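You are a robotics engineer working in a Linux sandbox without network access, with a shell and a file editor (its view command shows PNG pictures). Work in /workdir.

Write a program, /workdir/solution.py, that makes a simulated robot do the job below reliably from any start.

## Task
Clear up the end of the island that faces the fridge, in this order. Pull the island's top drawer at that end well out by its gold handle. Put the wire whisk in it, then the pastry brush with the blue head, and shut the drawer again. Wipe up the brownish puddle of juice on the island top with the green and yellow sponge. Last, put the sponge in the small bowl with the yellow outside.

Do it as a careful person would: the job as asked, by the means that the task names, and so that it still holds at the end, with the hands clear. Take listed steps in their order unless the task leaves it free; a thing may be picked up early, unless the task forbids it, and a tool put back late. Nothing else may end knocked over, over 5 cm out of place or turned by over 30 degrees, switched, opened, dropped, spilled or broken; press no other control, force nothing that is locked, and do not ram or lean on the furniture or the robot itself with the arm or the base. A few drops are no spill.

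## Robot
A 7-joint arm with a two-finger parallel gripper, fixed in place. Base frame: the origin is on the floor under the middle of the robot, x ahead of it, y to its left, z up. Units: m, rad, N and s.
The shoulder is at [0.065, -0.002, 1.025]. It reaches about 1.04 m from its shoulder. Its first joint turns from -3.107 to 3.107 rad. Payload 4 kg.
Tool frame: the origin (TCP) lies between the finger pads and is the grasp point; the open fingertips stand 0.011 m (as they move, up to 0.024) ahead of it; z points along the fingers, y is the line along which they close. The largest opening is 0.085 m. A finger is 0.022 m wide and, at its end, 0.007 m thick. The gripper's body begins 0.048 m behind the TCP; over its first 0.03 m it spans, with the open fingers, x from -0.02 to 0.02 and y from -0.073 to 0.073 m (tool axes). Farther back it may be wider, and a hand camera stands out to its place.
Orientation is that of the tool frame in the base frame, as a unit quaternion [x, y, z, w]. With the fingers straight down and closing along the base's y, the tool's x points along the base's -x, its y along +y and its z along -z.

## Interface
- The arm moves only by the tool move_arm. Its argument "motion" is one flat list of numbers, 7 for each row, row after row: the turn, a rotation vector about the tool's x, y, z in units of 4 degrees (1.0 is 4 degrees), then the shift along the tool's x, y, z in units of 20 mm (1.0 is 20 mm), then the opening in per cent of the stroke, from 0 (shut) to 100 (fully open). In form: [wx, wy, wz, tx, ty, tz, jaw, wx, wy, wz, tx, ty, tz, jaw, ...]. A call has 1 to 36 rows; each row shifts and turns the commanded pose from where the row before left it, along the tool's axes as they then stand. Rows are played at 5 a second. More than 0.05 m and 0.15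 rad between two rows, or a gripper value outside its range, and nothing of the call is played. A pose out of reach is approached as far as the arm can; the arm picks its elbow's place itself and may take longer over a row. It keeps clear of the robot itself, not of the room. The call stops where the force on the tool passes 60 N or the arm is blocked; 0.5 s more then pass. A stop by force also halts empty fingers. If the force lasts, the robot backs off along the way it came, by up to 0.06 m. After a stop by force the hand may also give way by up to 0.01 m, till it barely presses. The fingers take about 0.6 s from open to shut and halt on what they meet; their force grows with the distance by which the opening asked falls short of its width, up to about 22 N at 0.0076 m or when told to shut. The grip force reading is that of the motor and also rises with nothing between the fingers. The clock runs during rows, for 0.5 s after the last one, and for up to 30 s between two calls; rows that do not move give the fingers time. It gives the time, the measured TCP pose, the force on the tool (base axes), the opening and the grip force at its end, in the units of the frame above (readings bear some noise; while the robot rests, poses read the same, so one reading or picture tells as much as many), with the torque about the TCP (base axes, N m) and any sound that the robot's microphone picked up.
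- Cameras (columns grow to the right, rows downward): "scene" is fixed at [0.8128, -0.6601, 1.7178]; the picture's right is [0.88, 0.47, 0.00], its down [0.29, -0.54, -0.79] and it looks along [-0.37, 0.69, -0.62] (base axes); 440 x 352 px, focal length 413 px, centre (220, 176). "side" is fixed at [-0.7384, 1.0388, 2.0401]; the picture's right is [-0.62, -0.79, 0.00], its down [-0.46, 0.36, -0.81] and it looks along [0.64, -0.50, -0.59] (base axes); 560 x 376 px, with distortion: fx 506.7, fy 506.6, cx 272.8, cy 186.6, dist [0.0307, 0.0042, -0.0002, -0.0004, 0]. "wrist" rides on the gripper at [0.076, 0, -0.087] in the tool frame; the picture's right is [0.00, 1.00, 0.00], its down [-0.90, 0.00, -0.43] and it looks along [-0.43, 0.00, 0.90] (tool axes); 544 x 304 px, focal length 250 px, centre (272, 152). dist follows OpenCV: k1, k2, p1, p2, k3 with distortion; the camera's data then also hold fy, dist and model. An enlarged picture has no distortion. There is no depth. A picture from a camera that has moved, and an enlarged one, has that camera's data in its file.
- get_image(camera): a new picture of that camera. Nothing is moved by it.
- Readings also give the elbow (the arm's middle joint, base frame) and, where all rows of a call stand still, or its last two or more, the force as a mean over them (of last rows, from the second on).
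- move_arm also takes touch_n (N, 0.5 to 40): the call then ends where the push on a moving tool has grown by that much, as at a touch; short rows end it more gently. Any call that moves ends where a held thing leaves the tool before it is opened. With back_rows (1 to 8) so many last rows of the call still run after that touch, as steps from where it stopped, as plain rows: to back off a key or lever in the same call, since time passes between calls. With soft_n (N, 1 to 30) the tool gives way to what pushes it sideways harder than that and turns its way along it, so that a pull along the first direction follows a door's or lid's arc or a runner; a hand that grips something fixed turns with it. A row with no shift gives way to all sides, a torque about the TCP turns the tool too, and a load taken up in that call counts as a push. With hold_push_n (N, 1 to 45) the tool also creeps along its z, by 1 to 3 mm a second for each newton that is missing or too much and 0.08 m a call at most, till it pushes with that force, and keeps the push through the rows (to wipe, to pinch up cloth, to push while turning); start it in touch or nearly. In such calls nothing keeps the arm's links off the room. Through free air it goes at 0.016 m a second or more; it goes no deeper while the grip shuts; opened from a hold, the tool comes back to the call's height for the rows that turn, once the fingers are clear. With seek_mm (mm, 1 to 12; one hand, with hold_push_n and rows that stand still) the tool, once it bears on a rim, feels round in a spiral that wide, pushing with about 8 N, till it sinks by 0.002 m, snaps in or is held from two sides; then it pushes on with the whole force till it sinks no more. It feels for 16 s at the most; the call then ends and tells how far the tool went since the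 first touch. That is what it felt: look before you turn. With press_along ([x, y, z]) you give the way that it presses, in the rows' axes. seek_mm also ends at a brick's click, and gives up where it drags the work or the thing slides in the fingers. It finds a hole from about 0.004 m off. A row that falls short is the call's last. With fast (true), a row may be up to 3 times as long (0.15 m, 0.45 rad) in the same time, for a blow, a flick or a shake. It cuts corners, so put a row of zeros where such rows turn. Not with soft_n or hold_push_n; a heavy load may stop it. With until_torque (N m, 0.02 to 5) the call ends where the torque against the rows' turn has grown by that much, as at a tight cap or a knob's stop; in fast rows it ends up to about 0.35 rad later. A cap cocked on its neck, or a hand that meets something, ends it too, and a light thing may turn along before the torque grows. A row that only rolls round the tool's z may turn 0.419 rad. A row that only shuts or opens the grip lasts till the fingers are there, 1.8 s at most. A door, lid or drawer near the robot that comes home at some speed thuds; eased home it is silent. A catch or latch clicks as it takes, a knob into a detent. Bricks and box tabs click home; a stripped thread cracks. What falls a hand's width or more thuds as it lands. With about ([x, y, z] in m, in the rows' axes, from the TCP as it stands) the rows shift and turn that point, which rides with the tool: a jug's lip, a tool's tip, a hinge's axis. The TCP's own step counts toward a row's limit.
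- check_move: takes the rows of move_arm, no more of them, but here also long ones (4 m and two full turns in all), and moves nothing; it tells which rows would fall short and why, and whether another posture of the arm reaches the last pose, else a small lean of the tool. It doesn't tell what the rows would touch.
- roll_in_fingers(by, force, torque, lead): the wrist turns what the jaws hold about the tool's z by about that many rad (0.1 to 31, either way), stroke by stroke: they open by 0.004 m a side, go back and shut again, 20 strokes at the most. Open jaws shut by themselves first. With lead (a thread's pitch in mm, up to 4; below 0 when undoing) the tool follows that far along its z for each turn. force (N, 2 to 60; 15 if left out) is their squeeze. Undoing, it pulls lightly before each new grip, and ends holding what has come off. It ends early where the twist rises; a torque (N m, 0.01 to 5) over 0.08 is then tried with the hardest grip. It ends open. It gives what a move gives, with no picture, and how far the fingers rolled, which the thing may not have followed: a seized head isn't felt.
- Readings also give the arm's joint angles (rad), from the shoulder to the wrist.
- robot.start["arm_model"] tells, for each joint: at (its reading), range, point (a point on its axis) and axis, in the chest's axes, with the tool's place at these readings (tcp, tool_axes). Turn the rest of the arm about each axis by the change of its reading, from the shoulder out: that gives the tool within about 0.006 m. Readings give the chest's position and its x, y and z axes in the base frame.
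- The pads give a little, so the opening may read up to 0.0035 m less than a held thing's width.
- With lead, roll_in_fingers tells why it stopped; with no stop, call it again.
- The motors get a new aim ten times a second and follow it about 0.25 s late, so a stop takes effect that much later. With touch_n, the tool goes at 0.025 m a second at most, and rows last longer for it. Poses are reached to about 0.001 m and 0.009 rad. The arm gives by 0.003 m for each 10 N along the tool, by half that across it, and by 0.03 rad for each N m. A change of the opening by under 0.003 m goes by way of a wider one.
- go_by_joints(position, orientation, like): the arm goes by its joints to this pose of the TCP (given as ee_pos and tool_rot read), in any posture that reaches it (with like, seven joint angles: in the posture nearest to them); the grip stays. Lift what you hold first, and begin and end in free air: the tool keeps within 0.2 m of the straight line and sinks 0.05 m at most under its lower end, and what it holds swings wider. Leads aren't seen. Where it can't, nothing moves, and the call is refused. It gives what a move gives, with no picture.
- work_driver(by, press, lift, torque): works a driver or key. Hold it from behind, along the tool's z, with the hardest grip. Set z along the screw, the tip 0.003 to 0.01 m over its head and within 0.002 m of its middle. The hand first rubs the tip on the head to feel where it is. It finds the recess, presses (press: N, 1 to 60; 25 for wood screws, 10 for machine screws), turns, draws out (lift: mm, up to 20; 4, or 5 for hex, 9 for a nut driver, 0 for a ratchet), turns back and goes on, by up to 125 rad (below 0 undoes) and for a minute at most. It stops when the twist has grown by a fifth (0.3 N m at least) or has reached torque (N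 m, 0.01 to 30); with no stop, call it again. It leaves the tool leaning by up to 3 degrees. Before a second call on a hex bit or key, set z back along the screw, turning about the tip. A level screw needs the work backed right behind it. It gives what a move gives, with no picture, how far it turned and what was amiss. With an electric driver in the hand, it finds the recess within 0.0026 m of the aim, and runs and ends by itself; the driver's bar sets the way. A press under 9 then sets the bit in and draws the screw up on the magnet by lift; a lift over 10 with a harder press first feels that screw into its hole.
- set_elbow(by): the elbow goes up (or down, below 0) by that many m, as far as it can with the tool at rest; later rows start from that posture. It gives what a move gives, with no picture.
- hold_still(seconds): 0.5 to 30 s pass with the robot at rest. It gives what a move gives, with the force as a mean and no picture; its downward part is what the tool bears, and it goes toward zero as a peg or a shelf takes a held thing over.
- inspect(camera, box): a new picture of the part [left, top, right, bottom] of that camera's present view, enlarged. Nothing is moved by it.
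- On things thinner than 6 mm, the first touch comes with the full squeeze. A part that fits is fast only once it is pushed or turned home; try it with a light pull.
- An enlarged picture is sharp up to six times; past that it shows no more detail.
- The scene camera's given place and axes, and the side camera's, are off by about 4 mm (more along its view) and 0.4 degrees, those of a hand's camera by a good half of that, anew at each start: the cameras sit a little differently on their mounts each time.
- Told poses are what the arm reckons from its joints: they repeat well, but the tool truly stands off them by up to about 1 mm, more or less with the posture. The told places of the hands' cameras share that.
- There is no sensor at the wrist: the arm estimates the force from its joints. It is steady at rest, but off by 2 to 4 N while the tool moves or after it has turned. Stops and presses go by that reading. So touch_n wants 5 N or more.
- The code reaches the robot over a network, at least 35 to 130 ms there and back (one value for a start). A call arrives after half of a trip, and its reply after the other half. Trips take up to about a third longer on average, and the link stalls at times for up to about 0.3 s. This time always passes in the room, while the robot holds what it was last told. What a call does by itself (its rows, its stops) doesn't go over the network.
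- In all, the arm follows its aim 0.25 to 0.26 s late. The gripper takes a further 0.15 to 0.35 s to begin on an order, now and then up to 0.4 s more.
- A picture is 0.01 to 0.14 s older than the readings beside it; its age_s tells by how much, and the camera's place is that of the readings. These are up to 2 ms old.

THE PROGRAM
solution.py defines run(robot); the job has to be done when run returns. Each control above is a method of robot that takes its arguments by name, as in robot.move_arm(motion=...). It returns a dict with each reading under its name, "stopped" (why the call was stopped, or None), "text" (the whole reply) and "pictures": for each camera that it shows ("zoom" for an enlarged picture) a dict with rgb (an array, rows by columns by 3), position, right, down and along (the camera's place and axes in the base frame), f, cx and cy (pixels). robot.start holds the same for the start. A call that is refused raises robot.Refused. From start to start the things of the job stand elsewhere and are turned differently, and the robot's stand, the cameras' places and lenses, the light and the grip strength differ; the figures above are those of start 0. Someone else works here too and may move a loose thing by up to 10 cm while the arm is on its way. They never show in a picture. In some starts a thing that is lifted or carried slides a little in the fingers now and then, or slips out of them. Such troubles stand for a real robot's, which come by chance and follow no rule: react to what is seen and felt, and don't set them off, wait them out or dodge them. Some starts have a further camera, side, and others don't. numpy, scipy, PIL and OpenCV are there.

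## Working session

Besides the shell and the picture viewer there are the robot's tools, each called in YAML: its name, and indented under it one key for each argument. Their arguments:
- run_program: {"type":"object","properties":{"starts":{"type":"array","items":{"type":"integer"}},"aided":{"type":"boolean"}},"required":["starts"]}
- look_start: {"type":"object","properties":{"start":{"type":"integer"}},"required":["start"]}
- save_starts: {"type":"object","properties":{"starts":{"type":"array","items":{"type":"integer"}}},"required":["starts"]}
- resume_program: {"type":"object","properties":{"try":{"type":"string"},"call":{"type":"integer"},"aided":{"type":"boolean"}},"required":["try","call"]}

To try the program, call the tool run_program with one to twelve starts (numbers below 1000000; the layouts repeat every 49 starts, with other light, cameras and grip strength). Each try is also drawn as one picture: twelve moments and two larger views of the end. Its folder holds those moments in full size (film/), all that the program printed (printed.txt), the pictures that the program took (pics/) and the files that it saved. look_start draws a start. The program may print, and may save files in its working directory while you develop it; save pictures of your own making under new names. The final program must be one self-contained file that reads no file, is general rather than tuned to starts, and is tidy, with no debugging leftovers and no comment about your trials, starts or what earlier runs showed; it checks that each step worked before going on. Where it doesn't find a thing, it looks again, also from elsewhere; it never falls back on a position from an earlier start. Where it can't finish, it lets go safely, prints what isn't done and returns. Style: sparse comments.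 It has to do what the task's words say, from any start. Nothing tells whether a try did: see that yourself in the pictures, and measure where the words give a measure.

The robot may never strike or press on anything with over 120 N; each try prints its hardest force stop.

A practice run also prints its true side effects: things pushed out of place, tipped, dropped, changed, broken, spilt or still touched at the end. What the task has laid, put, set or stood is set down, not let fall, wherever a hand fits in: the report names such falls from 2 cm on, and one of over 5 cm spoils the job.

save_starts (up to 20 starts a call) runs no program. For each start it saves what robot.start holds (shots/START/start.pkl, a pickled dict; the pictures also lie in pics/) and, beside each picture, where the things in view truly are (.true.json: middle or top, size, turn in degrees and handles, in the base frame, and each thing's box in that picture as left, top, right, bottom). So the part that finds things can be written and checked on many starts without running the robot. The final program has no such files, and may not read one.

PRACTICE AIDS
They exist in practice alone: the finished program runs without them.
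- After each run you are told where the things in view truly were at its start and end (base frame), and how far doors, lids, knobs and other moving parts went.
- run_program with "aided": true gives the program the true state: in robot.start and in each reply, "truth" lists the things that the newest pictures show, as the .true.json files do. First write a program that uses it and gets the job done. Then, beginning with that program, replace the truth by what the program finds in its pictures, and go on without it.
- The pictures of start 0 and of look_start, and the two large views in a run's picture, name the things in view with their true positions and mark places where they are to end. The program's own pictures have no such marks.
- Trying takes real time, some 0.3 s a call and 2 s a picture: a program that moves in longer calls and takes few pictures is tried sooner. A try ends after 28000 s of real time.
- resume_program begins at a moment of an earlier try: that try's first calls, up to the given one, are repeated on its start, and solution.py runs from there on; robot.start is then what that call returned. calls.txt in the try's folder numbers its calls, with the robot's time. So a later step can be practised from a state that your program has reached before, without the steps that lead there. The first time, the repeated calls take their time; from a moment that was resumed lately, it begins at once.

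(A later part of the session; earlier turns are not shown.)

```bash
cd /workdir; cat dev/src/b_view.py
```

```text
# ---------------------------------------------------------------- pictures

class Grid:
    """A raster of points on a plane."""

    def __init__(self, centre, half, step, across=(1.0, 0.0, 0.0), along=None):
        self.centre, self.step = np.array(centre, float), step
        self.across = np.array(across, float)
        self.along = np.cross(UP, across) if along is None else along
        self.half = np.round(np.broadcast_to(half, 2) / step).astype(int)
        self.x, self.y = np.meshgrid(*[np.arange(-n, n + 1) * step for n in self.half])
        self.points = self.centre + self.x[..., None] * self.across + self.y[..., None] * self.along

    def place(self, column, row):
        return self.centre + self.step * ((column - self.half[0]) * self.across + (row - self.half[1]) * self.along)


class View:
    """A picture with its camera."""

    def __init__(self, picture):
        self.rgb = np.ascontiguousarray(picture["rgb"])
        self.position = np.array(picture["position"], float)
        self.axes = np.array([picture["right"], picture["down"], picture["along"]], float)
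        self.focal = np.array([picture["f"], picture.get("fy", picture["f"])])
        self.middle = np.array([picture["cx"], picture["cy"]]) - 0.5
        self.barrel = picture["dist"][0] if "dist" in picture else 0.0
        self.open = np.ones(self.rgb.shape[:2], np.uint8)

    def project(self, points):
        local = (points - self.position) @ self.axes.T
        flat = np.clip(local[..., :2] / np.maximum(local[..., 2:], 1e-4), -20, 20)
        return flat * (1 + self.barrel * np.minimum((flat ** 2).sum(-1, keepdims=True), 2)) * self.focal + self.middle

    def rays(self, pixels):
        flat = (np.asarray(pixels, float) - self.middle) / self.focal
        return flat / (1 + self.barrel * (flat ** 2).sum(-1, keepdims=True)) @ self.axes[:2] + self.axes[2]

    def onto(self, pixels, z):
        rays = self.rays(pixels)
        return self.position + rays * (z - self.position[2]) / np.minimum(rays[..., 2:], -1e-3)

    def mounted(self, offset):
        """This view with its camera shifted and turned along its own axes."""
        other = copy.copy(self)
        other.position = self.position + offset[:3] @ self.axes
        other.axes = Rotation.from_rotvec(offset[3:]).as_matrix() @ self.axes
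        return other

    def outline(self, points):
        return cv2.fillConvexPoly(np.zeros_like(self.open), cv2.convexHull(self.project(points).astype(np.int32)), 1)

    def hide(self, balls):
        corners = np.array(list(itertools.product((1, -1), repeat=3)))[:, None] @ balls.axes.T
        self.open = self.open & ~self.outline((balls.centres + (balls.radii[:, None] + 0.002) * corners).reshape(-1, 3))

    def hide_fingers(self, p, rot, width):
        balls = hand_balls(width)
        for side in (1, -1):
            self.hide(Balls(balls[(balls[:, 2] > -0.098) & (side * balls[:, 1] > 0)], p, rot))
        return self

    def sample(self, points, image=None):
        """The picture's values at a raster of points, and which of these are in sight."""
        at = self.project(points).astype(np.float32)
        image = (self.rgb if image is None else image).astype(np.float32)
        return (cv2.remap(image, at, None, cv2.INTER_LINEAR, borderMode=cv2.BORDER_REPLICATE),
                cv2.remap(self.open, at, None, cv2.INTER_NEAREST) > 0)


def blur(image, sigma):
    return cv2.GaussianBlur(np.asarray(image, np.float32), (0, 0), sigma)


def tones(rgb):
    """Logarithms of brightness, of red over green and of green over blue."""
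    r, g, b = np.moveaxis(np.log(np.asarray(rgb, np.float32) + 8), -1, 0)
    return g, r - g, g - b


def blobs(mask, least):
    labels, count = ndimage.label(mask, np.ones((3, 3)))
    sizes = np.bincount(labels.ravel(), minlength=count + 1)[1:]
    return [labels == k + 1 for k in np.argsort(-sizes) if sizes[k] >= least]


def morph(mask, operation, size):
    kernel = cv2.getStructuringElement(cv2.MORPH_ELLIPSE, (size, size))
    return cv2.morphologyEx(mask.astype(np.uint8), operation, kernel) > 0


class Colours:
    """A picture's tones, measured against those of its ground."""

    def __init__(self, rgb, ground=True):
        own = tones(rgb)
        ground = ground & (own[1] > -0.2)
        self.ground = [np.median(tone[ground]) if ground.any() else 0 for tone in own]
        self.light, self.red, self.yellow = (tone - usual for tone, usual in zip(own, self.ground))
        self.green = (self.red < -0.24) & (self.yellow > -0.12)
        self.blue = (blur(self.yellow, 0.8) < -0.3) & (self.red < -0.04) & (self.light > -1.5)
        self.bright_yellow = (self.yellow > 0.45) & (np.abs(self.red - 0.04) < 0.2) & (self.light > -1.1)
        self.plain = ~morph(self.blue | self.green, cv2.MORPH_DILATE, 5)

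    def greyness(self):
        return np.clip((-self.yellow - 0.02) / np.clip(0.55 * self.ground[2], 0.05, 0.2), 0, 1) * self.plain

    def steeliness(self):
        """Steel is grey where it shines and dark where it does not."""
        dark = np.clip((-self.light - 0.3) / 0.3, 0, 1) * (self.plain & (self.red < 0.08))
        return np.minimum(self.greyness() + dark / 2, 1)

    def woodenness(self):
        return np.clip(self.red / 0.13, 0, 1.5)

    def sponginess(self):
        return self.green | ((self.yellow > 0.22) & (self.red < 0.04) & ~self.bright_yellow)


# ---------------------------------------------------------------- the island

def agreement(views, grid):
    """Per point, how alike the views' fine patterns are, summed over their pairs, and the number of pairs."""
    details = []
    for view in views:
        grey, seen = view.sample(grid.points, blur(view.rgb.mean(2), 0.8))
        detail = blur(grey, 0.7) - blur(grey, 2.5)
        details.append((detail / np.sqrt(blur(detail ** 2, 3) + 1.5), seen, view.position))
    total, pairs = np.zeros(grid.x.shape), np.zeros(grid.x.shape)
    for (a, seen_a, eye_a), (b, seen_b, eye_b) in itertools.combinations(details, 2):
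        if np.linalg.norm(eye_a - eye_b) > 0.08:
            total += a * b * (seen_a & seen_b)
            pairs += seen_a & seen_b
    return total, pairs


def top_height(views, centre):
    """The height at which the stone's pattern is the same in all views."""
    best = centre[2]
    for span, step in ((0.12, 0.006), (0.006, 0.001)):
        heights = best + np.arange(-span, span + step / 2, step)
        best = max(heights, key=lambda z: agreement(views, Grid(at_height(centre, z), 0.25, 0.003))[0].sum())
    return best


def mount_offset(views, centre):
    """How the hand camera sits on its mount, from specks of the stone seen in several views."""
    grid, matches = Grid(centre, 0.3, 0.0015), []
    for pair in itertools.combinations(views, 2):
        total, pairs = agreement(pair, Grid(centre, 0.3, 0.003))
        stone = ndimage.binary_erosion((pairs > 0) & (blur(total, 5) > 0.1), iterations=4).astype(np.uint8)
        greys = [view.sample(grid.points)[0].mean(2) for view in pair]
        a, b = (np.clip(128 + 400 * (blur(g, 1) / (blur(g, 7) + 1) - 1), 0, 255).astype(np.uint8) for g in greys)
        specks = cv2.goodFeaturesToTrack(a, 200, 0.01, 10, mask=cv2.resize(stone, a.shape[::-1]))
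        if specks is not None:
            found, good, _ = cv2.calcOpticalFlowPyrLK(a, b, specks, None, winSize=(17, 17), maxLevel=1)
            good = good.ravel() > 0
            matches.append([(view, view.project(grid.place(at[good, :, 0], at[good, :, 1])))
                            for view, at in zip(pair, (specks, found))])
    play = np.array([0.0025] * 3 + [0.004] * 3)

    def misfit(x):
        gaps = [np.subtract(*[view.mounted(x * play).onto(pixels, centre[2])[:, :2] for view, pixels in match])
                for match in matches]
        return np.concatenate([0.2 * x] + [gap.ravel() / 0.004 for gap in gaps])

    x = optimize.least_squares(misfit, np.zeros(6), loss="soft_l1", f_scale=0.1).x
    return x * play if np.abs(x).max() < 4 else np.zeros(6)


def rough_corner(views, centre, stand):
    """The right-angled corner, turned to the robot, that best holds the stone: its place and the front's direction."""
    grid = Grid(centre, 0.55, 0.003)
    total, pairs = agreement(views, grid)
    vote = blur((total - 0.25 * pairs) / np.maximum(pairs, 1), 1.5)[::2, ::2]
    points, best = grid.points[::2, ::2].reshape(-1, 3) - centre, (0, None, None)
    bins = np.arange(-0.8, 0.8, 0.005)
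    for degrees in range(-70, 71):
        u = turn(UP, degrees - 45) @ unit(level(centre - stand))
        v = np.cross(UP, u)
        votes = np.histogram2d(points @ u, points @ v, [bins, bins], weights=vote.ravel())[0]
        held = votes[::-1, ::-1].cumsum(0).cumsum(1)[::-1, ::-1]
        i, j = np.unravel_index(held.argmax(), held.shape)
        if held[i, j] > best[0]:
            best = held[i, j], centre + u * (bins[i] + 0.012) + v * (bins[j] + 0.012), u
    return best[1:] if best[0] > 300 else None


def sharpest_line(views, start, along, length, play, inward):
    """The straight edge next to a level line, from views that look out over it: a point, its direction, its strength."""
    grid = Grid(start + along * length / 2, (length / 2, play + 0.004), 0.001, along, inward)
    steps, seen_by = np.zeros(grid.x.shape), np.zeros(grid.x.shape)
    for view in views:
        rgb, seen = view.sample(grid.points)
        seen = ndimage.binary_erosion(seen, iterations=3, border_value=1)
        light, red, yellow = (np.gradient(cv2.GaussianBlur(t, (0, 0), 8, sigmaY=1), axis=0) for t in tones(rgb))
        weight = seen * (1.0 if (view.position - start) @ inward > 0 else 0.15)
        steps += weight * np.sqrt(np.sqrt(light ** 2 + 9 * red ** 2 + 2 * yellow ** 2))
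        seen_by += weight
    steps -= seen_by * steps.sum() / max(seen_by.sum(), 1)
    columns = np.arange(0, steps.shape[1], 4)
    ends = np.array(list(itertools.product(np.arange(4, steps.shape[0] - 4, 0.5), repeat=2)))
    rows = ends[:, :1] + (ends[:, 1:] - ends[:, :1]) * columns / columns[-1]
    score = ndimage.map_coordinates(steps, [rows, np.broadcast_to(columns, rows.shape)], order=1).mean(1)
    a, b = grid.place(0, ends[score.argmax(), 0]), grid.place(columns[-1], ends[score.argmax(), 1])
    return a, unit(b - a), score.max()


@dataclass
class Island:
    """The top's corner; u runs along the side with the drawers, v from that side into the island."""
    corner: np.ndarray
    u: np.ndarray
    size: tuple = (3.0, 1.0)

    def __post_init__(self):
        self.v = np.cross(UP, self.u)
        self.axes = np.c_[self.u, self.v, UP]
        self.top = self.corner[2]

    def point(self, u, v, z=0.0):
        return self.corner + self.axes @ [u, v, z]

    def local(self, points):
        return (points - self.corner) @ self.axes

    def holds(self, points, margin=0.0):
        at = self.local(points)[..., :2]
        return ((at > margin) & (at < np.subtract(self.size, margin))).all(-1)

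    def box(self, low, high):
        return Box(low, high, self.corner, self.axes)


def fit_edges(views, corner, u):
    """The island whose two edges run next to this guess, or None."""
    on_front, u, front = sharpest_line(views, corner, u, 0.55, 0.07, np.cross(UP, u))
    on_end, v, end = sharpest_line(views, corner, np.cross(UP, u), 0.4, 0.05, u)
    if min(front, end) < 0.12 or abs(u @ v) > 0.04:
        return None
    return Island(on_front + u * ((on_end + 0.15 * v - on_front) @ u), u)
```

```bash
cd /workdir; cat dev/src/c_find.py
```

```text
# ---------------------------------------------------------------- finding the things

USUAL_TOP = 0.9
SPONGE_SIZE = np.array([0.09, 0.06, 0.032])
BOWL_RADIUS, BOWL_HEIGHT = 0.075, 0.068


@dataclass
class Sighting:
    """Where a thing lies on a surface; a utensil's axis points from its handle to its head."""
    place: np.ndarray
    axis: np.ndarray
    score: float = 1.0


class Map(Colours):
    """A view laid flat on a level plane above a surface."""

    def __init__(self, view, surface, height, step, centre=None, half=0.42):
        centre = surface.point(0.36, 0.34) if centre is None else centre
        self.surface = surface
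        self.grid = Grid(at_height(centre, surface.top + height), half, step, surface.u)
        self.rgb, self.seen = view.sample(self.grid.points)
        self.on_top = self.seen & surface.holds(self.grid.points)
        super().__init__(self.rgb, self.on_top)

    def juice(self):
        return (blur(self.red, 0.7) > 0.1) & (blur(self.yellow, 0.7) > 0.09) & self.on_top & ~self.bright_yellow

    def glare(self):
        return morph(blur(self.greyness() * (self.light > 0), 3) > 0.9, cv2.MORPH_DILATE, 15)

    def strip(self, image, pose, xs, ys):
        """The image along a strip at pose (column, row, angle); xs and ys in metres."""
        x, y = np.meshgrid(np.divide(xs, self.grid.step), np.divide(ys, self.grid.step))
        c, s = np.cos(pose[2]), np.sin(pose[2])
        return ndimage.map_coordinates(image, [pose[1] + s * x + c * y, pose[0] + c * x - s * y], order=1)

    def sighting(self, pose, score):
        axis = np.cos(pose[2]) * self.grid.across + np.sin(pose[2]) * self.grid.along
        return Sighting(at_height(self.grid.place(*pose[:2]), self.surface.top), axis, score)


def guess_work_place(view, shoulder):
    """Where the colours of sponge, brush and bowl gather within reach, at a worktop's usual height."""
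    colours, spots = Colours(blur(view.rgb, 0.7)), []
    for name, least, most in (("green", 0.0015, 0.012), ("blue", 0.0002, 0.004), ("bright_yellow", 0.0003, 0.015)):
        for blob in blobs(morph(getattr(colours, name), cv2.MORPH_CLOSE, 3), 6)[:40]:
            pixel = np.array(ndimage.center_of_mass(blob)[::-1])
            place, right, below = view.onto(pixel + [[0, 0], [1, 0], [0, 1]], USUAL_TOP + 0.02)
            area = blob.sum() * np.linalg.norm(np.cross(right - place, below - place))
            if least < area < most and 0.24 < np.linalg.norm(level(place - shoulder)) < 1.1:
                spots.append((name, place))
    groups = []
    for name, place in sorted(spots, key=lambda spot: np.linalg.norm(spot[1] - shoulder)):
        nearest_last = sorted(spots, key=lambda spot: -np.linalg.norm(spot[1] - place))
        if name == "green":
            groups.append({n: p for n, p in nearest_last if np.linalg.norm(p - place) < 0.55})
    group = max(groups, key=len, default={})
    if len(group) < 2:
        return None
    return at_height((group["green"] + group.get("blue", group["green"])) / 2, USUAL_TOP)


def climb(score, pose):
    simplex = np.array(pose, float) + np.r_[np.zeros((1, 3)), np.diag([1.5, 1.5, 0.05])]
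    result = optimize.minimize(lambda x: -score(x), pose, method="Nelder-Mead",
                               options={"initial_simplex": simplex, "xatol": 0.002, "maxfev": 200})
    return result.x, -result.fun


def whisk_along(flat, steel, light, pose):
    """Slide a whisk along this line; gives its score there, how well handle and wires show, and its pose."""
    step = flat.grid.step
    xs, shifts = np.arange(-0.2, 0.26, step), np.arange(-0.066, 0.0661, step)
    left, middle, right = (flat.strip(steel, pose, xs, ys).mean(0)
                           for ys in ([-0.015, -0.012], np.linspace(-0.008, 0.008, 7), [0.012, 0.015]))
    rod = middle - np.minimum(left, right)
    patch = flat.strip(light, pose, xs, np.arange(-0.021, 0.0211, step))
    across, along = (np.nan_to_num(np.abs(ndimage.convolve(patch, kernel))).mean(0)
                     for kernel in (np.outer([1, -2, 1], [0.2] * 5), np.outer([0.2] * 5, [1, -2, 1])))

    def mean(profile, start, end):
        window = (xs > shifts[:, None] + start) & (xs < shifts[:, None] + end)
        return window @ profile / window.sum(1)

    def lines(start, end):
        return mean(across - along, start, end) / (mean(across + along, start, end) + 0.02)

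    handle, wires = mean(middle - np.maximum(left, right), -0.058, 0.058), lines(0.075, 0.19)
    butt = mean(rod, -0.058, -0.04) - mean(rod, -0.082, -0.064) - np.maximum(lines(-0.12, -0.075), 0)
    score = mean(rod, -0.058, 0.058) + wires + butt / 2
    k = score.argmax()
    return score[k], handle[k], wires[k], pose + shifts[k] / step * np.array([np.cos(pose[2]), np.sin(pose[2]), 0])


def find_whisk(view, surface):
    """Its handle is a steel rod; the wires tell its way round. The place is the handle's middle."""
    flat = Map(view, surface, 0.014, 0.0015)
    steel = blur(flat.steeliness() * flat.seen, 0.6)
    light = np.where(flat.seen & surface.holds(flat.grid.points, 0.015), flat.light, np.nan)
    coarse = blur(steel, 1)[::2, ::2]
    x, y = np.meshgrid(*[np.arange(-22, 23) * 0.003] * 2)
    angles, rods = np.radians(np.arange(0, 180, 6)), []
    for angle in angles:
        along, across = x * np.cos(angle) + y * np.sin(angle), y * np.cos(angle) - x * np.sin(angle)
        band = ((np.abs(along) < 0.055) & (np.abs(across) < 0.007)).astype(np.float32)
        middle = cv2.filter2D(coarse, -1, band / band.sum())
        aside = np.round([7 * np.cos(angle), -7 * np.sin(angle)]).astype(int)
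        rods.append(middle - np.maximum(np.roll(middle, aside, (0, 1)), np.roll(middle, -aside, (0, 1))))
    fit = np.max(rods, 0) * np.isfinite(light[::2, ::2])
    length = np.linspace(-0.054, 0.054, 37)

    def rod(pose):
        return (flat.strip(steel, pose, length, np.linspace(-0.008, 0.008, 7)).mean()
                - flat.strip(steel, pose, length, [-0.015, -0.012, 0.012, 0.015]).mean())

    found = []
    for _ in range(4):
        row, column = np.unravel_index(fit.argmax(), fit.shape)
        if fit[row, column] < 0.25:
            break
        line, _ = climb(rod, [2 * column, 2 * row, angles[np.argmax([r[row, column] for r in rods])]])
        score, handle, wires, pose = max((whisk_along(flat, steel, light, line + [0, 0, half]) for half in (0, np.pi)),
                                         key=lambda match: match[0])
        in_sight = flat.strip(flat.seen.astype(float), pose, np.linspace(-0.085, 0.13, 40), [-0.01, 0.01]).min()
        sight = flat.sighting(pose, score + handle + wires)
        if handle > 0.2 and wires > 0.22 and sight.score > 1.7 and in_sight > 0.9 and surface.holds(sight.place, 0.015):
            found.append(sight)
        cv2.circle(fit, (int(column), int(row)), 14, 0, -1)
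    return max(found, key=lambda s: s.score, default=None)


def find_brush(view, surface):
    """The blue head with the wooden handle that leads away from it. The place is the brush's middle."""
    flat = Map(view, surface, 0.008, 0.0015)
    length, found = np.linspace(-0.095, 0.035, 40), []
    for head in blobs(morph(flat.blue & flat.seen, cv2.MORPH_CLOSE, 5), 350)[:4]:
        shape = blur(np.where(head, 1, np.where(flat.on_top, flat.woodenness(), 0.3)), 0.8)
        blueness = blur(head, 1.5)

        def handle(pose):
            return (flat.strip(shape, pose, length, np.linspace(-0.008, 0.008, 5)).mean()
                    - flat.strip(shape, pose, length, [-0.016, -0.013, 0.013, 0.016]).mean())

        def whole(pose):
            return handle(pose) + flat.strip(blueness, pose, np.linspace(0.047, 0.103, 15), [-0.017, 0, 0.017]).mean()

        row, column = ndimage.center_of_mass(head)
        back = 0.075 / flat.grid.step
        pose, score = climb(whole, max(([column - back * np.cos(a), row - back * np.sin(a), a]
                                        for a in np.radians(np.arange(0, 360, 3))), key=whole))
        if head.sum() < 1600 and handle(pose) > 0.25 and surface.holds(flat.grid.place(*pose[:2]), -0.01):
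            found.append(flat.sighting(pose, score))
    return max(found, key=lambda s: s.score, default=None)


def find_sponge(view, surface):
    """Its green face, or else its outline where it lies with the yellow face up."""
    flat = Map(view, surface, SPONGE_SIZE[2], 0.0015)
    near_top = flat.seen & surface.holds(flat.grid.points, -0.04)
    for worth, mask in ((1.0, flat.green), (0.5, flat.sponginess())):
        for blob in blobs(morph(morph(mask & near_top, cv2.MORPH_CLOSE, 5), cv2.MORPH_OPEN, 5), 1200):
            (column, row), size, degrees = cv2.minAreaRect(cv2.findNonZero(blob.astype(np.uint8)))
            off = np.abs(np.sort(size)[::-1] * flat.grid.step - SPONGE_SIZE[:2]).max()
            if off < 0.014 / worth and blob.sum() > 0.8 * size[0] * size[1]:
                return flat.sighting([column, row, np.radians(degrees + 90 * (size[0] < size[1]))], worth - 10 * off)
    return None


def yellow_outside(views, place):
    """The share of yellow round a bowl's rim at this place, in the view that shows most of it."""
    grid = Grid(place + UP * BOWL_HEIGHT, 0.2, 0.002)
    ring = np.abs(np.hypot(grid.x, grid.y) - BOWL_RADIUS) < 0.016
    samples = (view.sample(grid.points) for view in views)
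    return max((Colours(rgb, seen).bright_yellow & seen)[ring].mean() for rgb, seen in samples)


def rim_share(view, place):
    """The share of a bowl's rim at this place that shows as pale within a yellower edge, and the share in sight."""
    spokes = Rotation.from_rotvec(np.outer(np.radians(np.arange(360)), UP)).apply([1, 0, 0])
    radii = BOWL_RADIUS + np.arange(-0.013, 0.0051, 0.001)
    rgb, seen = view.sample(place + BOWL_HEIGHT * UP + spokes[:, None] * radii[:, None])
    _, red, yellow = (tone.reshape(60, 6, -1).mean(1) for tone in tones(rgb))
    seen = seen.reshape(60, -1).all(1) & (red.min(1) > -0.15)
    inside, edge = yellow[:, :7], yellow[:, 9:].max(1)
    return (seen & (edge > inside.mean(1) + 0.04 + 2 * np.ptp(inside, axis=1))).mean(), seen.mean()


def find_rims(view, surface, centre=None, half=0.42, least=0.3):
    """White discs of the small bowl's size; the score is the share of the rim that shows."""
    flat = Map(view, surface, BOWL_HEIGHT, 0.002, centre, half)
    grey = np.where(flat.seen & ~morph(flat.green, cv2.MORPH_DILATE, 5), flat.greyness(), np.nan)
    slopes = np.nan_to_num(np.gradient(blur(grey, 0.7))).astype(np.float32)
    offsets = np.mgrid[-42:43, -42:43] * 0.002
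    ring = np.exp(-((np.hypot(*offsets) - BOWL_RADIUS + 0.003) / 0.003) ** 2)
    fit = surface.holds(flat.grid.points) * sum(cv2.filter2D(slope, -1, -ring * offset)
                                                for slope, offset in zip(slopes, offsets))
    for _ in range(4):
        row, column = np.unravel_index(fit.argmax(), fit.shape)
        rim = flat.sighting([column, row, 0], 0)
        rim.score, in_sight = rim_share(view, rim.place)
        if rim.score > max(least, 0.6 * in_sight):
            yield rim
        cv2.circle(fit, (int(column), int(row)), 25, 0, -1)


def find_puddle(view, surface):
    """Points of the largest broad patch of brown that has stone in sight all round it."""
    flat = Map(view, surface, 0.001, 0.002)
    inland = flat.seen & surface.holds(flat.grid.points, 0.006)
    for blob in blobs(morph(flat.juice(), cv2.MORPH_OPEN, 5), 300):
        with_glints = ndimage.binary_fill_holes(morph(blob, cv2.MORPH_CLOSE, 15))
        whole = inland[morph(blob, cv2.MORPH_DILATE, 5)].all()
        if whole and ndimage.distance_transform_edt(with_glints).max() > 9 and np.median(flat.red[blob]) < 0.35:
            return flat.grid.points[with_glints]
    return None


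def bare_spots(view, surface, near):
    """Places by the front edge where nothing lies, the barest and nearest first."""
    flat = Map(view, surface, 0.0, 0.002)
    odd = morph((np.abs(blur(flat.red, 1)) > 0.07) | (np.abs(blur(flat.yellow, 1)) > 0.1), cv2.MORPH_OPEN, 7)
    room = ndimage.distance_transform_edt(flat.on_top & ~odd) * flat.grid.step
    worth = 1 + np.minimum(room, 0.07) - 0.2 * np.linalg.norm(flat.grid.points - near, axis=-1)
    worth *= (room > 0.035) & (surface.local(flat.grid.points)[..., 1] < 0.2)
    while worth.any():
        row, column = np.unravel_index(worth.argmax(), worth.shape)
        yield flat.grid.place(column, row)
        cv2.circle(worth, (int(column), int(row)), 30, 0, -1)


def find_bar(view, island, out):
    """The topmost level gold bar nearest to the island's end, as seen against an upright plane so far out."""
    grid = Grid(island.point(0.45, -out, -0.17), (0.42, 0.125), 0.001, island.u, -UP)
    rgb, seen = view.sample(grid.points)
    gold = morph((blur(Colours(rgb, seen).yellow, 0.8) > 0.11) & seen, cv2.MORPH_CLOSE, 5)
    bars = []
    for blob in blobs(cv2.morphologyEx(gold.astype(np.uint8), cv2.MORPH_OPEN, np.ones((1, 61), np.uint8)), 500):
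        rows, columns = np.nonzero(blob)
        whole = seen[morph(blob, cv2.MORPH_DILATE, 5)].all()
        if whole and 100 < np.ptp(columns) < 220 and 9 < len(rows) / np.ptp(columns) < 35:
            bars.append(grid.place((columns.min() + columns.max()) / 2, rows.mean()))
    return min(bars, key=lambda p: island.local(p) @ [1, 0, -1], default=None)


def cross_rays(origins, points):
    """Where lines of sight meet, and how far the worst of them passes by."""
    across = [np.eye(3) - np.outer(unit(p - o), unit(p - o)) for o, p in zip(origins, points)]
    meet = np.linalg.solve(sum(across), sum(a @ o for a, o in zip(across, origins)))
    return meet, max(np.linalg.norm(a @ (meet - o)) for a, o in zip(across, origins))
```

```bash
cd /workdir; cat dev/src/d_things.py; cat dev/src/f_run.py
```

```text
# ---------------------------------------------------------------- the things' shapes

@dataclass(eq=False)
class Thing:
    """A thing to pick up, in its own axes about the place that its finder gives."""
    name: str
    find: Callable
    shade: Callable     # marks the gripped part in a picture
    span: tuple         # that part's ends,
    width: float        # its width
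    height: float       # and the height of its outline
    grips: tuple        # places to grip along it, the best first
    openings: tuple
    squeezed: float     # opening that holds it
    sole: float         # height of the fingertips over its underside
    pitch: float        # best lean of the tool along it
    balls: np.ndarray

    @property
    def middle(self):
        return (self.balls[:, 0].min() + self.balls[:, 0].max()) / 2

    def refind(self, view, surface, sight):
        """A closer fit of the gripped part, or None where it no longer lies as sighted."""
        flat = Map(view, surface, sight.place[2] - surface.top + self.height, 0.001, sight.place, 0.16)
        shade = np.where(flat.on_top, blur(self.shade(flat), 1.2), np.nan)
        xs, half = np.linspace(*self.span, 40), self.width / 2

        def fit(pose):
            inside = flat.strip(shade, pose, xs, np.linspace(0.001 - half, half - 0.001, 7))
            beside = flat.strip(shade, pose, xs, np.outer([-1, 1], [half + 0.002, half + 0.005]).ravel())
            contrast = inside.mean(0) - beside.mean(0)
            return np.nanmean(contrast) if np.isfinite(contrast).sum() > 10 else 0.0

        best, score = climb(fit, [*flat.grid.half, np.arctan2(sight.axis @ surface.v, sight.axis @ surface.u)])
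        along = np.array([np.cos(best[2]), np.sin(best[2]), 0])
        abreast = best - along * ((best[:2] - flat.grid.half) @ along[:2])
        found = flat.sighting(abreast, fit(abreast))
        found.place, found.axis = at_height(found.place, sight.place[2]), unit(at_height(found.axis, sight.axis[2]))
        close = np.linalg.norm(found.place - sight.place) < 0.01 and found.axis @ sight.axis > 0.99
        return found if close and found.score > max(0.33, 0.75 * score) else None

    def resting(self, sight, neighbours):
        """The sighting, raised and tipped where the thing lies across a neighbour."""
        own, props = Balls(self.balls, sight.place, lying(sight.axis)), np.zeros(len(self.balls))
        for other in neighbours:
            apart, touch = own.centres[:, None] - other.centres, own.radii[:, None] + other.radii
            aside = np.linalg.norm(apart[..., :2], axis=-1)
            rise = np.sqrt(np.maximum(touch ** 2 - aside ** 2, 0)) - apart[..., 2]
            props = np.maximum(props, (rise * (aside < other.radii + 0.002)).max(1))
        x = self.balls[:, 0] - self.grips[0]
        slope = min(np.linspace(-0.4, 0.4, 41), key=lambda k: (props - k * x).max())
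        return Sighting(sight.place + UP * (props - slope * self.balls[:, 0]).max(), unit(sight.axis + UP * slope))


WHISK = Thing("whisk", find_whisk, Colours.steeliness, (-0.052, 0.052), 0.019, 0.015, (0.025, -0.01), (0.046, 0.032),
              0.0, 0.0015, 10, np.r_[np.linspace([-0.06, 0, 0.0095, 0.0095], [0.06, 0, 0.018, 0.0095], 9),
                                     np.linspace([0.08, 0, 0.02, 0.012], [0.19, 0, 0.028, 0.028], 6)])
BRUSH = Thing("brush", find_brush, Colours.woodenness, (-0.09, 0.04), 0.019, 0.007, (0.0, 0.025, -0.03), (0.046, 0.032),
              0.0, 0.001, 0, np.r_[np.linspace([-0.095, 0, 0.009, 0.009], [0.04, 0, 0.009, 0.009], 10),
                                   np.linspace([0.055, 0.01, 0.009, 0.009], [0.095, 0.01, 0.009, 0.009], 4),
                                   np.linspace([0.055, -0.01, 0.009, 0.009], [0.095, -0.01, 0.009, 0.009], 4)])
SPONGE = Thing("sponge", find_sponge, Colours.sponginess, (-0.04, 0.04), 0.06, 0.032, (0.0,), (0.085, 0.072),
               0.032, 0.006, 28, np.array([(x, y, 0.016, 0.016) for x in np.linspace(-0.031, 0.031, 5)
                                           for y in (-0.015, 0.015)]))
BOWL_BALLS = np.array([(r * np.cos(a), r * np.sin(a), z, 0.005) for a in np.radians(np.arange(0, 360, 10))
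                       for r, z in ((0.072, 0.064), (0.066, 0.046), (0.054, 0.028))])


@dataclass
class Hold:
    """A way to hold a thing: the tool's pose in the thing's axes."""
    thing: Thing
    tcp: np.ndarray
    rot: np.ndarray
    roll: float
    opening: float
    cost: float = 0.0

    def pose(self, place, axes):
        return place + axes @ self.tcp, axes @ self.rot

    def approach(self, sight, distance):
        """The pose so far short of the grip."""
        p, rot = self.pose(sight.place, lying(sight.axis))
        return p + turn(sight.axis, self.roll) @ UP * distance, rot

    def load(self):
        """The thing's balls in the tool frame."""
        return np.c_[(self.thing.balls[:, :3] - self.tcp) @ self.rot, self.thing.balls[:, 3]]

    def with_hand(self):
        return np.r_[self.load(), hand_balls(self.thing.squeezed or self.thing.width + 0.01)]


def holds(thing, sight, neighbours):
    """For each lean of the tool, the hold that best keeps clear of the neighbours."""
    for flip, pitch, roll in itertools.product((1, -1), (-28, -14, 0, 14, 28, 42), (0, 14, -14, 28, -28, 40, -40)):
        rot = turn([1, 0, 0], roll) @ frame(-UP, np.array([flip, 0, 0])) @ turn([0, 1, 0], pitch)
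        clear = []
        for (i, grip), (j, opening) in itertools.product(enumerate(thing.grips), enumerate(thing.openings)):
            point = np.array([grip, 0, min(thing.height, 0.02)])
            depth = max(Balls(hand_balls(w), point, rot).reach(-UP) for w in (opening, thing.squeezed or thing.width))
            hold = Hold(thing, point + rot[:, 2] * (depth + thing.sole) / rot[2, 2], rot, roll, opening)
            room = Balls(hand_balls(opening), *hold.approach(sight, 0)).room(neighbours)
            hold.cost = (abs(pitch - thing.pitch) / 50 + 0.3 * (pitch < 0) + abs(roll) * (2 - j) / 40
                         + 2 * (abs(roll) > 30) + 0.2 * (i + j) + 100 * max(0, 0.008 - room))
            clear += [hold] * bool(room > -0.008)
        if clear:
            yield min(clear, key=lambda hold: hold.cost)


class Drawer:
    """Its parts are measured from the middle of the handle, in the island's axes."""

    FACE, INSIDE, FLOOR = 0.027, 0.048, -0.053

    def __init__(self, island, handle):
        self.island, self.home, self.out = island, handle, 0.0
        self.contents = []

    def handle(self, out=None):
        return self.home - self.island.v * (self.out if out is None else out)

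    def box(self, low, high):
        return Box(low, high, self.handle(), self.island.axes)

    def bulk(self):
        return self.box([-0.395, self.FACE, -0.085], [0.395, self.out + self.INSIDE, 0.07])

    def walls(self):
        return [self.box([-0.395, self.FACE, -0.085], [0.395, self.INSIDE, 0.07]),
                self.box([-0.38, self.INSIDE, -0.06], [0.38, 0.06, 0.04]),
                self.box([-0.38, self.INSIDE, -0.06], [-0.348, 0.6, 0.04]),
                self.box([0.348, self.INSIDE, -0.06], [0.38, 0.6, 0.04]),
                self.island.box([0, 0, -0.03], [3, 1, 0])]

    def gap(self):
        """Width of the slot between the front and the top's edge."""
        return -self.island.local(self.handle())[1] - self.INSIDE

    def floor(self):
        return Island(self.handle() + self.island.axes @ [-0.348, 0.06, self.FLOOR], self.island.u, (0.696, 0.45))

    def free_run(self):
        """How far it can come out before its front meets the robot's pedestal."""
        edge = np.linspace([-0.395, self.FACE, -0.08], [0.395, self.FACE, -0.08], 400) @ self.island.axes.T
        return next((out for out in np.arange(0, 0.46, 0.002) if PLATE.distance(self.handle(out) + edge).min() < 0.001),
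                    0.46)

    def inside(self, view):
        """The view, cut down to what shows through the slot."""
        front = [self.handle() + self.island.axes @ [u, self.INSIDE + 0.004, 0.07] for u in (-0.36, 0.36)]
        for z in (0, -0.03):
            edge = [self.island.point(self.island.local(p)[0], -0.004, z) for p in front]
            view.open = view.open & view.outline(np.array(front + edge))
        return view

    def note_contents(self, view):
        floor = self.floor()
        flat = Map(view, floor, 0.01, 0.003)
        odd = ((np.abs(flat.red) > 0.15) | (np.abs(flat.yellow) > 0.2)) & flat.seen & floor.holds(flat.grid.points, 0.015)
        for blob in blobs(morph(odd, cv2.MORPH_OPEN, 5), 60):
            at = floor.local(flat.grid.points[blob])
            self.contents.append(floor.box(at.min(0) - [0, 0.05, 0.01], at.max(0) + [0, 0.05, 0.03]))


def run(robot):
    job, undone = Job(robot), []

    def step(name, action, *arguments):
        try:
            action(*arguments)
            return True
        except (Trouble, robot.Refused) as trouble:
            undone.append(f"{name} ({trouble})")
            job.let_go()
            return False

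    if step("the whole job", job.survey):
        if step("pulling the drawer well out and putting the whisk and the brush in", job.open_drawer):
            for thing in (WHISK, BRUSH):
                step(f"putting the {thing.name} in the drawer", job.stow, thing)
        if job.drawer and job.drawer.out > 0.003:
            step("shutting the drawer", job.shut_drawer)
        step("wiping up the juice", job.wipe)
        step("putting the sponge in the bowl", job.put_sponge_away)
    print("Not done: " + "; ".join(undone) if undone else "All done.")
```

```bash
cd /workdir; sed -n 1,290p dev/src/e_job.py
```

```text
# ---------------------------------------------------------------- the job

class Job:
    def __init__(self, robot):
        self.robot, self.arm = robot, Arm(robot)
        self.mount = np.zeros(6)
        self.views = [View(picture) for name, picture in robot.start["pictures"].items() if name != "wrist"]
        self.island = self.drawer = self.bowl = self.puddle = self.hold = self.taken_at = None
        self.sighted = {}

    # ------------------------------------------------------------ looking

    def surroundings(self):
        """What the arm keeps off on its ways: the island, the low things on it and the tall ones at its back."""
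        if self.island is None:
            return [Box([-2, -2, 0], [2, 2, USUAL_TOP + 0.09])]
        box = self.island.box
        return [box([0, 0, -1], [3, 1, 0]), box([0.02, 0.03, 0], [3, 1, 0.055]), box([0, 0.66, 0], [3, 1, 0.24]),
                *([self.drawer.bulk()] if self.drawer else [])]

    def neighbours(self, thing):
        shapes = [Balls(other.balls, sight.place, lying(sight.axis))
                  for other, sight in self.sighted.items() if other is not thing]
        return shapes + ([] if self.bowl is None else [Balls(BOWL_BALLS, self.bowl, np.eye(3))])

    def picture(self):
        view = View(self.robot.get_image(camera="wrist")["pictures"]["wrist"]).mounted(self.mount)
        if self.hold:
            view.hide(Balls(self.hold.load(), self.arm.p, self.arm.rot))
        return view.hide_fingers(self.arm.p, self.arm.rot, self.arm.width)

    def look_from(self, poses, costs):
        self.arm.opening = STROKE
        self.arm.begin([[pose] for pose in poses], costs, self.surroundings(), 400 // len(poses))
        return self.picture()

    def look(self, target, distance, heading=0, slant=0):
        """A picture of a place on the top, as nearly from this heading and slant as the arm allows."""
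        out, poses, costs = unit(level(target - self.arm.chain.shoulder)), [], []
        for lean, yaw in itertools.product((-24, -12, 0, 12, 24, 36), range(-120, 121, 30)):
            poses.append(camera_pose(target, turn(np.cross(out, UP), lean) @ -UP, distance, turn(UP, yaw) @ out))
            costs.append(abs(lean - slant) / 30 + abs(yaw - heading) / 120)
        return self.look_from(poses, costs)

    def search(self, find, near=None, distance=0.36):
        """Look at the place where a thing was, then all over the island's end, till find gives something."""
        stations = [] if near is None else [(near, distance, 0, 0), (near, distance + 0.07, 70, 20)]
        for distance, swing, slant in ((0.42, 0, 10), (0.34, 50, 24)):
            stations += [(self.island.point(u, v), distance, heading + swing, slant)
                         for u, v, heading in ((0.13, 0.44, -40), (0.42, 0.42, 0), (0.45, 0.15, 30), (0.15, 0.13, 0))]
        for station in stations:
            try:
                found = find(self.look(*station))
            except Trouble:
                continue
            if found is not None:
                return found
        return None

    def spot(self, thing, view):
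        """Find the thing in the view, and note where its neighbours now are."""
        for other in self.sighted.keys() - {thing}:
            self.sighted[other] = other.find(view, self.island) or self.sighted[other]
        self.follow_bowl(view)
        return thing.find(view, self.island)

    def follow_bowl(self, view):
        """Tells whether the view shows the bowl near its last place."""
        rim = None if self.bowl is None else next(find_rims(view, self.island, self.bowl, 0.2), None)
        if rim:
            self.bowl = rim.place
        return bool(rim)

    def locate(self, thing):
        """Where the thing lies now, from a picture that has it well in the middle."""
        sight = self.sighted.pop(thing, None)
        for _ in range(3):
            near = sight and sight.place + sight.axis * thing.middle
            sight = self.search(lambda view: self.spot(thing, view), near)
            if sight is None:
                return None
            self.sighted[thing] = sight
            if near is not None and np.linalg.norm(sight.place + sight.axis * thing.middle - near) < 0.06:
                break
        return sight

    def find_bowl(self, view):
        return next((rim.place for rim in find_rims(view, self.island)
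                     if rim.score > 0.5 and yellow_outside([view, *self.views], rim.place) > 0.008), None)

    def survey(self):
        """Find the island and the things on it."""
        shoulder = self.arm.chain.shoulder
        guesses = [guess_work_place(view, shoulder) for view in self.views]
        guesses += [at_height(shoulder + turn(UP, a) @ [0.5, 0, 0], USUAL_TOP) for a in (30, -15, 75, -60)]
        for centre in (guess for guess in guesses if guess is not None):
            out = unit(level(centre - shoulder))
            views = [self.look(centre + 0.2 * out, 0.42), self.look(centre - 0.08 * out + 0.15 * np.cross(out, UP), 0.42),
                     self.look(centre, 0.42, 30)]
            rough = rough_corner(views, at_height(centre, top_height(views, centre)), shoulder)
            self.island = rough and fit_edges(views, *rough)
            if self.island:
                break
        else:
            raise Trouble("the island's corner was not found")
        centre = at_height(centre, self.feel_top(views[-1], centre))
        self.mount = mount_offset(views, centre)
        views = [view.mounted(self.mount) for view in views]
        self.island = Island(at_height(self.island.corner, centre[2]), self.island.u)
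        views.append(self.look(self.island.point(0.3, 0.38), 0.42, slant=12))
        self.island = fit_edges(views, self.island.corner, self.island.u) or self.island
        self.views += views
        for thing in (WHISK, BRUSH, SPONGE):
            sights = [sight for view in views if (sight := thing.find(view, self.island))]
            if sights:
                self.sighted[thing] = max(sights, key=lambda sight: sight.score)
        for view in views:
            self.note_puddle(view)
        self.bowl = self.find_bowl(views[-1])
        if self.bowl is None:
            self.bowl = self.search(self.find_bowl)

    def feel_top(self, view, near):
        """The top's height, by a touch on bare stone if there is some in reach."""
        arm = self.arm
        for spot in bare_spots(view, self.island, near):
            rot = frame(-UP, level(spot - arm.chain.shoulder))
            touch = spot + UP * tip_reach(0)
            ranked = arm.rank([[(touch + UP * 0.09, rot), (touch, rot)]], [0], self.surroundings())
            arm.opening = 0.0
            if not ranked or not arm.travel(ranked[0][2], self.surroundings()):
                continue
            arm.move(touch + UP * 0.04, rot)
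            arm.move(touch - UP * 0.025, rot, step=0.002, touch_n=6)
            height, touched = arm.p[2] - tip_reach(0), arm.stopped
            arm.move(touch + UP * 0.09, rot)
            if touched and abs(height - spot[2]) < 0.02:
                return height
        return self.island.top

    # ------------------------------------------------------------ the drawer

    def find_handle(self, out=0.0):
        island, eyes, marks = self.island, [], []
        for u, dip in ((0.42, 50), (0.42, 25), (0.42, 42), (0.28, 18), (0.56, 46), (0.42, 22)):
            u = island.local(marks[-1])[0] if marks else u
            along = turn(island.u, -dip) @ island.v
            rolls = range(-90, 91, 30)
            poses = [camera_pose(island.point(u, -out - 0.01, -0.11), along, 0.3, turn(along, r) @ UP) for r in rolls]
            try:
                view = self.look_from(poses, [0] * len(poses))
            except Trouble:
                continue
            mark = find_bar(view, island, out)
            if mark is None:
                continue
            for eye, other in zip(eyes, marks):
                handle, miss = cross_rays([eye, view.position], [other, mark])
                if miss < 0.006 and abs(island.local(handle)[1] + out) < 0.06 < np.linalg.norm(eye - view.position):
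                    return handle
            eyes.append(view.position)
            marks.append(mark)
        raise Trouble("the drawer's handle was not found")

    def slide_drawer(self, goals, stop):
        """Take the handle to the first of these travels that the arm can do, creeping up to a stop expected there."""
        arm, drawer, v = self.arm, self.drawer, self.island.v
        arm.opening, plans = 0.034, []
        for side, dip, yaw in itertools.product((1, -1), (12, 24, 34), (-40, -20, 0, 20, 40)):
            rot = frame(turn(self.island.u, -dip) @ v, side * self.island.u) @ turn([0, 1, 0], yaw)
            depth = max(Balls(hand_balls(w), np.zeros(3), rot).reach(v) for w in (arm.opening, 0.012))
            grip = drawer.handle() - v * max(0, depth + 0.004 - drawer.FACE)
            for goal in goals:
                way = [(grip - rot[:, 2] * 0.08, rot), (grip, rot)]
                way += between(way[-1], (grip + v * (drawer.out - goal), rot), 3)
                plans.append((way + [(way[-1][0] - rot[:, 2] * 0.04, rot)], goal,
                              abs(dip - 20) / 30 + abs(yaw) / 60 + 15 * abs(goal - goals[0])))
        ways, goals, costs = zip(*plans)
        index = arm.begin(ways, costs, self.surroundings()[:3] if goals[0] < drawer.out else self.surroundings(), 6,
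                          self.surroundings())
        (grip, rot), goal, start = ways[index][1], goals[index], drawer.out
        arm.move(grip - rot[:, 2] * 0.035, rot)
        if arm.move(grip, rot, step=0.005, touch_n=8):
            arm.grip(0)
        held = 0.006 < arm.width < 0.02
        if held:
            grip, way = arm.p, np.sign(goal - start)
            creep = abs(goal - stop) < 0.015
            legs = [(stop - way * 0.015, 0.005, 18), (stop + way * 0.012, 0.0015, 7)] if creep else [(goal, 0.005, 18)]
            for out, step, force in legs:
                if way * (out - start) > 0 and not arm.move(grip + v * (start - out), rot, step=step, touch_n=force):
                    break
            if arm.stopped and way > 0:
                arm.move(arm.p + v * 0.0015, rot)
            drawer.out, held = start + (grip - arm.p) @ v, arm.width > 0.006
        arm.grip(0.034)
        arm.move(arm.p - rot[:, 2] * 0.05, rot)
        return held

    def work_drawer(self, goals, stop):
        for _ in range(3):
            if self.slide_drawer(goals, stop):
                if min(goals) - 0.02 < self.drawer.out < max(goals) + (0.02 if stop else 0.005):
                    return
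            else:
                self.drawer.out = max(0, (self.drawer.home - self.find_handle(self.drawer.out)) @ self.island.v)
        raise Trouble(f"the drawer stays {self.drawer.out:.2f} m out")

    def look_into_drawer(self, u=0.36):
        drawer, island = self.drawer, self.island
        target, poses, costs = drawer.floor().point(u, drawer.gap() / 2), [], []
        for lean, yaw in itertools.product((-8, 4, 14), range(0, 360, 30)):
            poses.append(camera_pose(target, turn(island.u, lean) @ -UP, 0.45, turn(UP, yaw) @ island.v))
            costs.append(abs(lean - 4) / 20 + abs(np.sin(np.radians(yaw))))
        return drawer.inside(self.look_from(poses, costs))

    def open_drawer(self):
        self.drawer = Drawer(self.island, self.find_handle())
        stop = self.drawer.free_run()
        self.work_drawer([min(stop, 0.4)] + [out for out in (0.35, 0.3, 0.25) if out < stop - 0.02], stop)
        if self.drawer.gap() < 0.135:
            raise Trouble(f"it meets the robot's pedestal after {self.drawer.out:.2f} m, which leaves no room for the hand")
        self.drawer.note_contents(self.look_into_drawer())

    def shut_drawer(self):
        self.work_drawer([0.0], 0.0)

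    # ------------------------------------------------------------ picking and carrying

    def take(self, thing, onward):
        """Pick the thing up in the hold that suits one of the ways that onward(sight, hold) offers; gives that way."""
        arm = self.arm
        for _ in range(5):
            sight = self.locate(thing)
            if sight is None:
                raise Missing(f"the {thing.name} was not found")
            sight = thing.resting(sight, self.neighbours(thing))
            options = list(holds(thing, sight, self.neighbours(thing)))
            starts = [[hold.approach(sight, 0.08), hold.approach(sight, 0)] for hold in options]
            ranked = arm.rank(starts, [hold.cost for hold in options], self.surroundings(), 6)
            plans = [(options[k], starts[k] + way, options[k].cost + cost)
                     for _, k, _ in ranked[:12] for way, cost in onward(sight, options[k])]
            arm.opening = thing.openings[0]
            hold, way, _ = plans[arm.begin([p[1] for p in plans], [p[2] for p in plans], self.surroundings(), 5)]
            sight = thing.refind(self.picture(), self.island, sight)
            if sight is None:
                continue
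            arm.opening = hold.opening
            if arm.move(*hold.approach(sight, 0.04)) and arm.move(*hold.approach(sight, 0), step=0.005, touch_n=8):
                arm.grip(thing.squeezed)
                if self.feels(thing):
                    self.hold, self.taken_at = hold, (arm.p, arm.rot)
                    return way[2:]
                arm.grip(hold.opening)
            arm.move(*hold.approach(sight, 0.08))
        raise Trouble(f"the {thing.name} could not be gripped")

    def feels(self, thing):
        if thing.squeezed:
            return self.arm.squeeze > 2
        return abs(self.arm.width - thing.width) < 0.007

    def note_release(self):
        """The held thing has left the hand: it is to be looked for under it."""
        hold, self.hold = self.hold, None
        axes = self.arm.rot @ hold.rot.T
        place = at_height(self.arm.p - axes @ hold.tcp, self.island.top)
        self.sighted[hold.thing] = Sighting(place, unit(level(axes[:, 0])))

    def check_hold(self):
        thing = self.hold.thing
        if not self.feels(thing):
            self.note_release()
            raise Trouble(f"the {thing.name} slipped out")

    def carry(self, way, step=0.03, **options):
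        arrived = self.arm.follow(way, step, **options)
        self.check_hold()
        if not arrived:
            raise Trouble(f"the arm was stopped while carrying the {self.hold.thing.name}")

    def let_go(self):
        """Set what is held back where it was taken, and lift the hand clear."""
        arm = self.arm
        if self.hold:
            p, rot = self.taken_at
            arm.follow(self.skim((at_height(p, max(arm.p[2], p[2] + 0.03)), rot))[0][:-1], step=0.03)
            arm.move(at_height(arm.p, p[2] - 0.004), step=0.005, touch_n=6)
```

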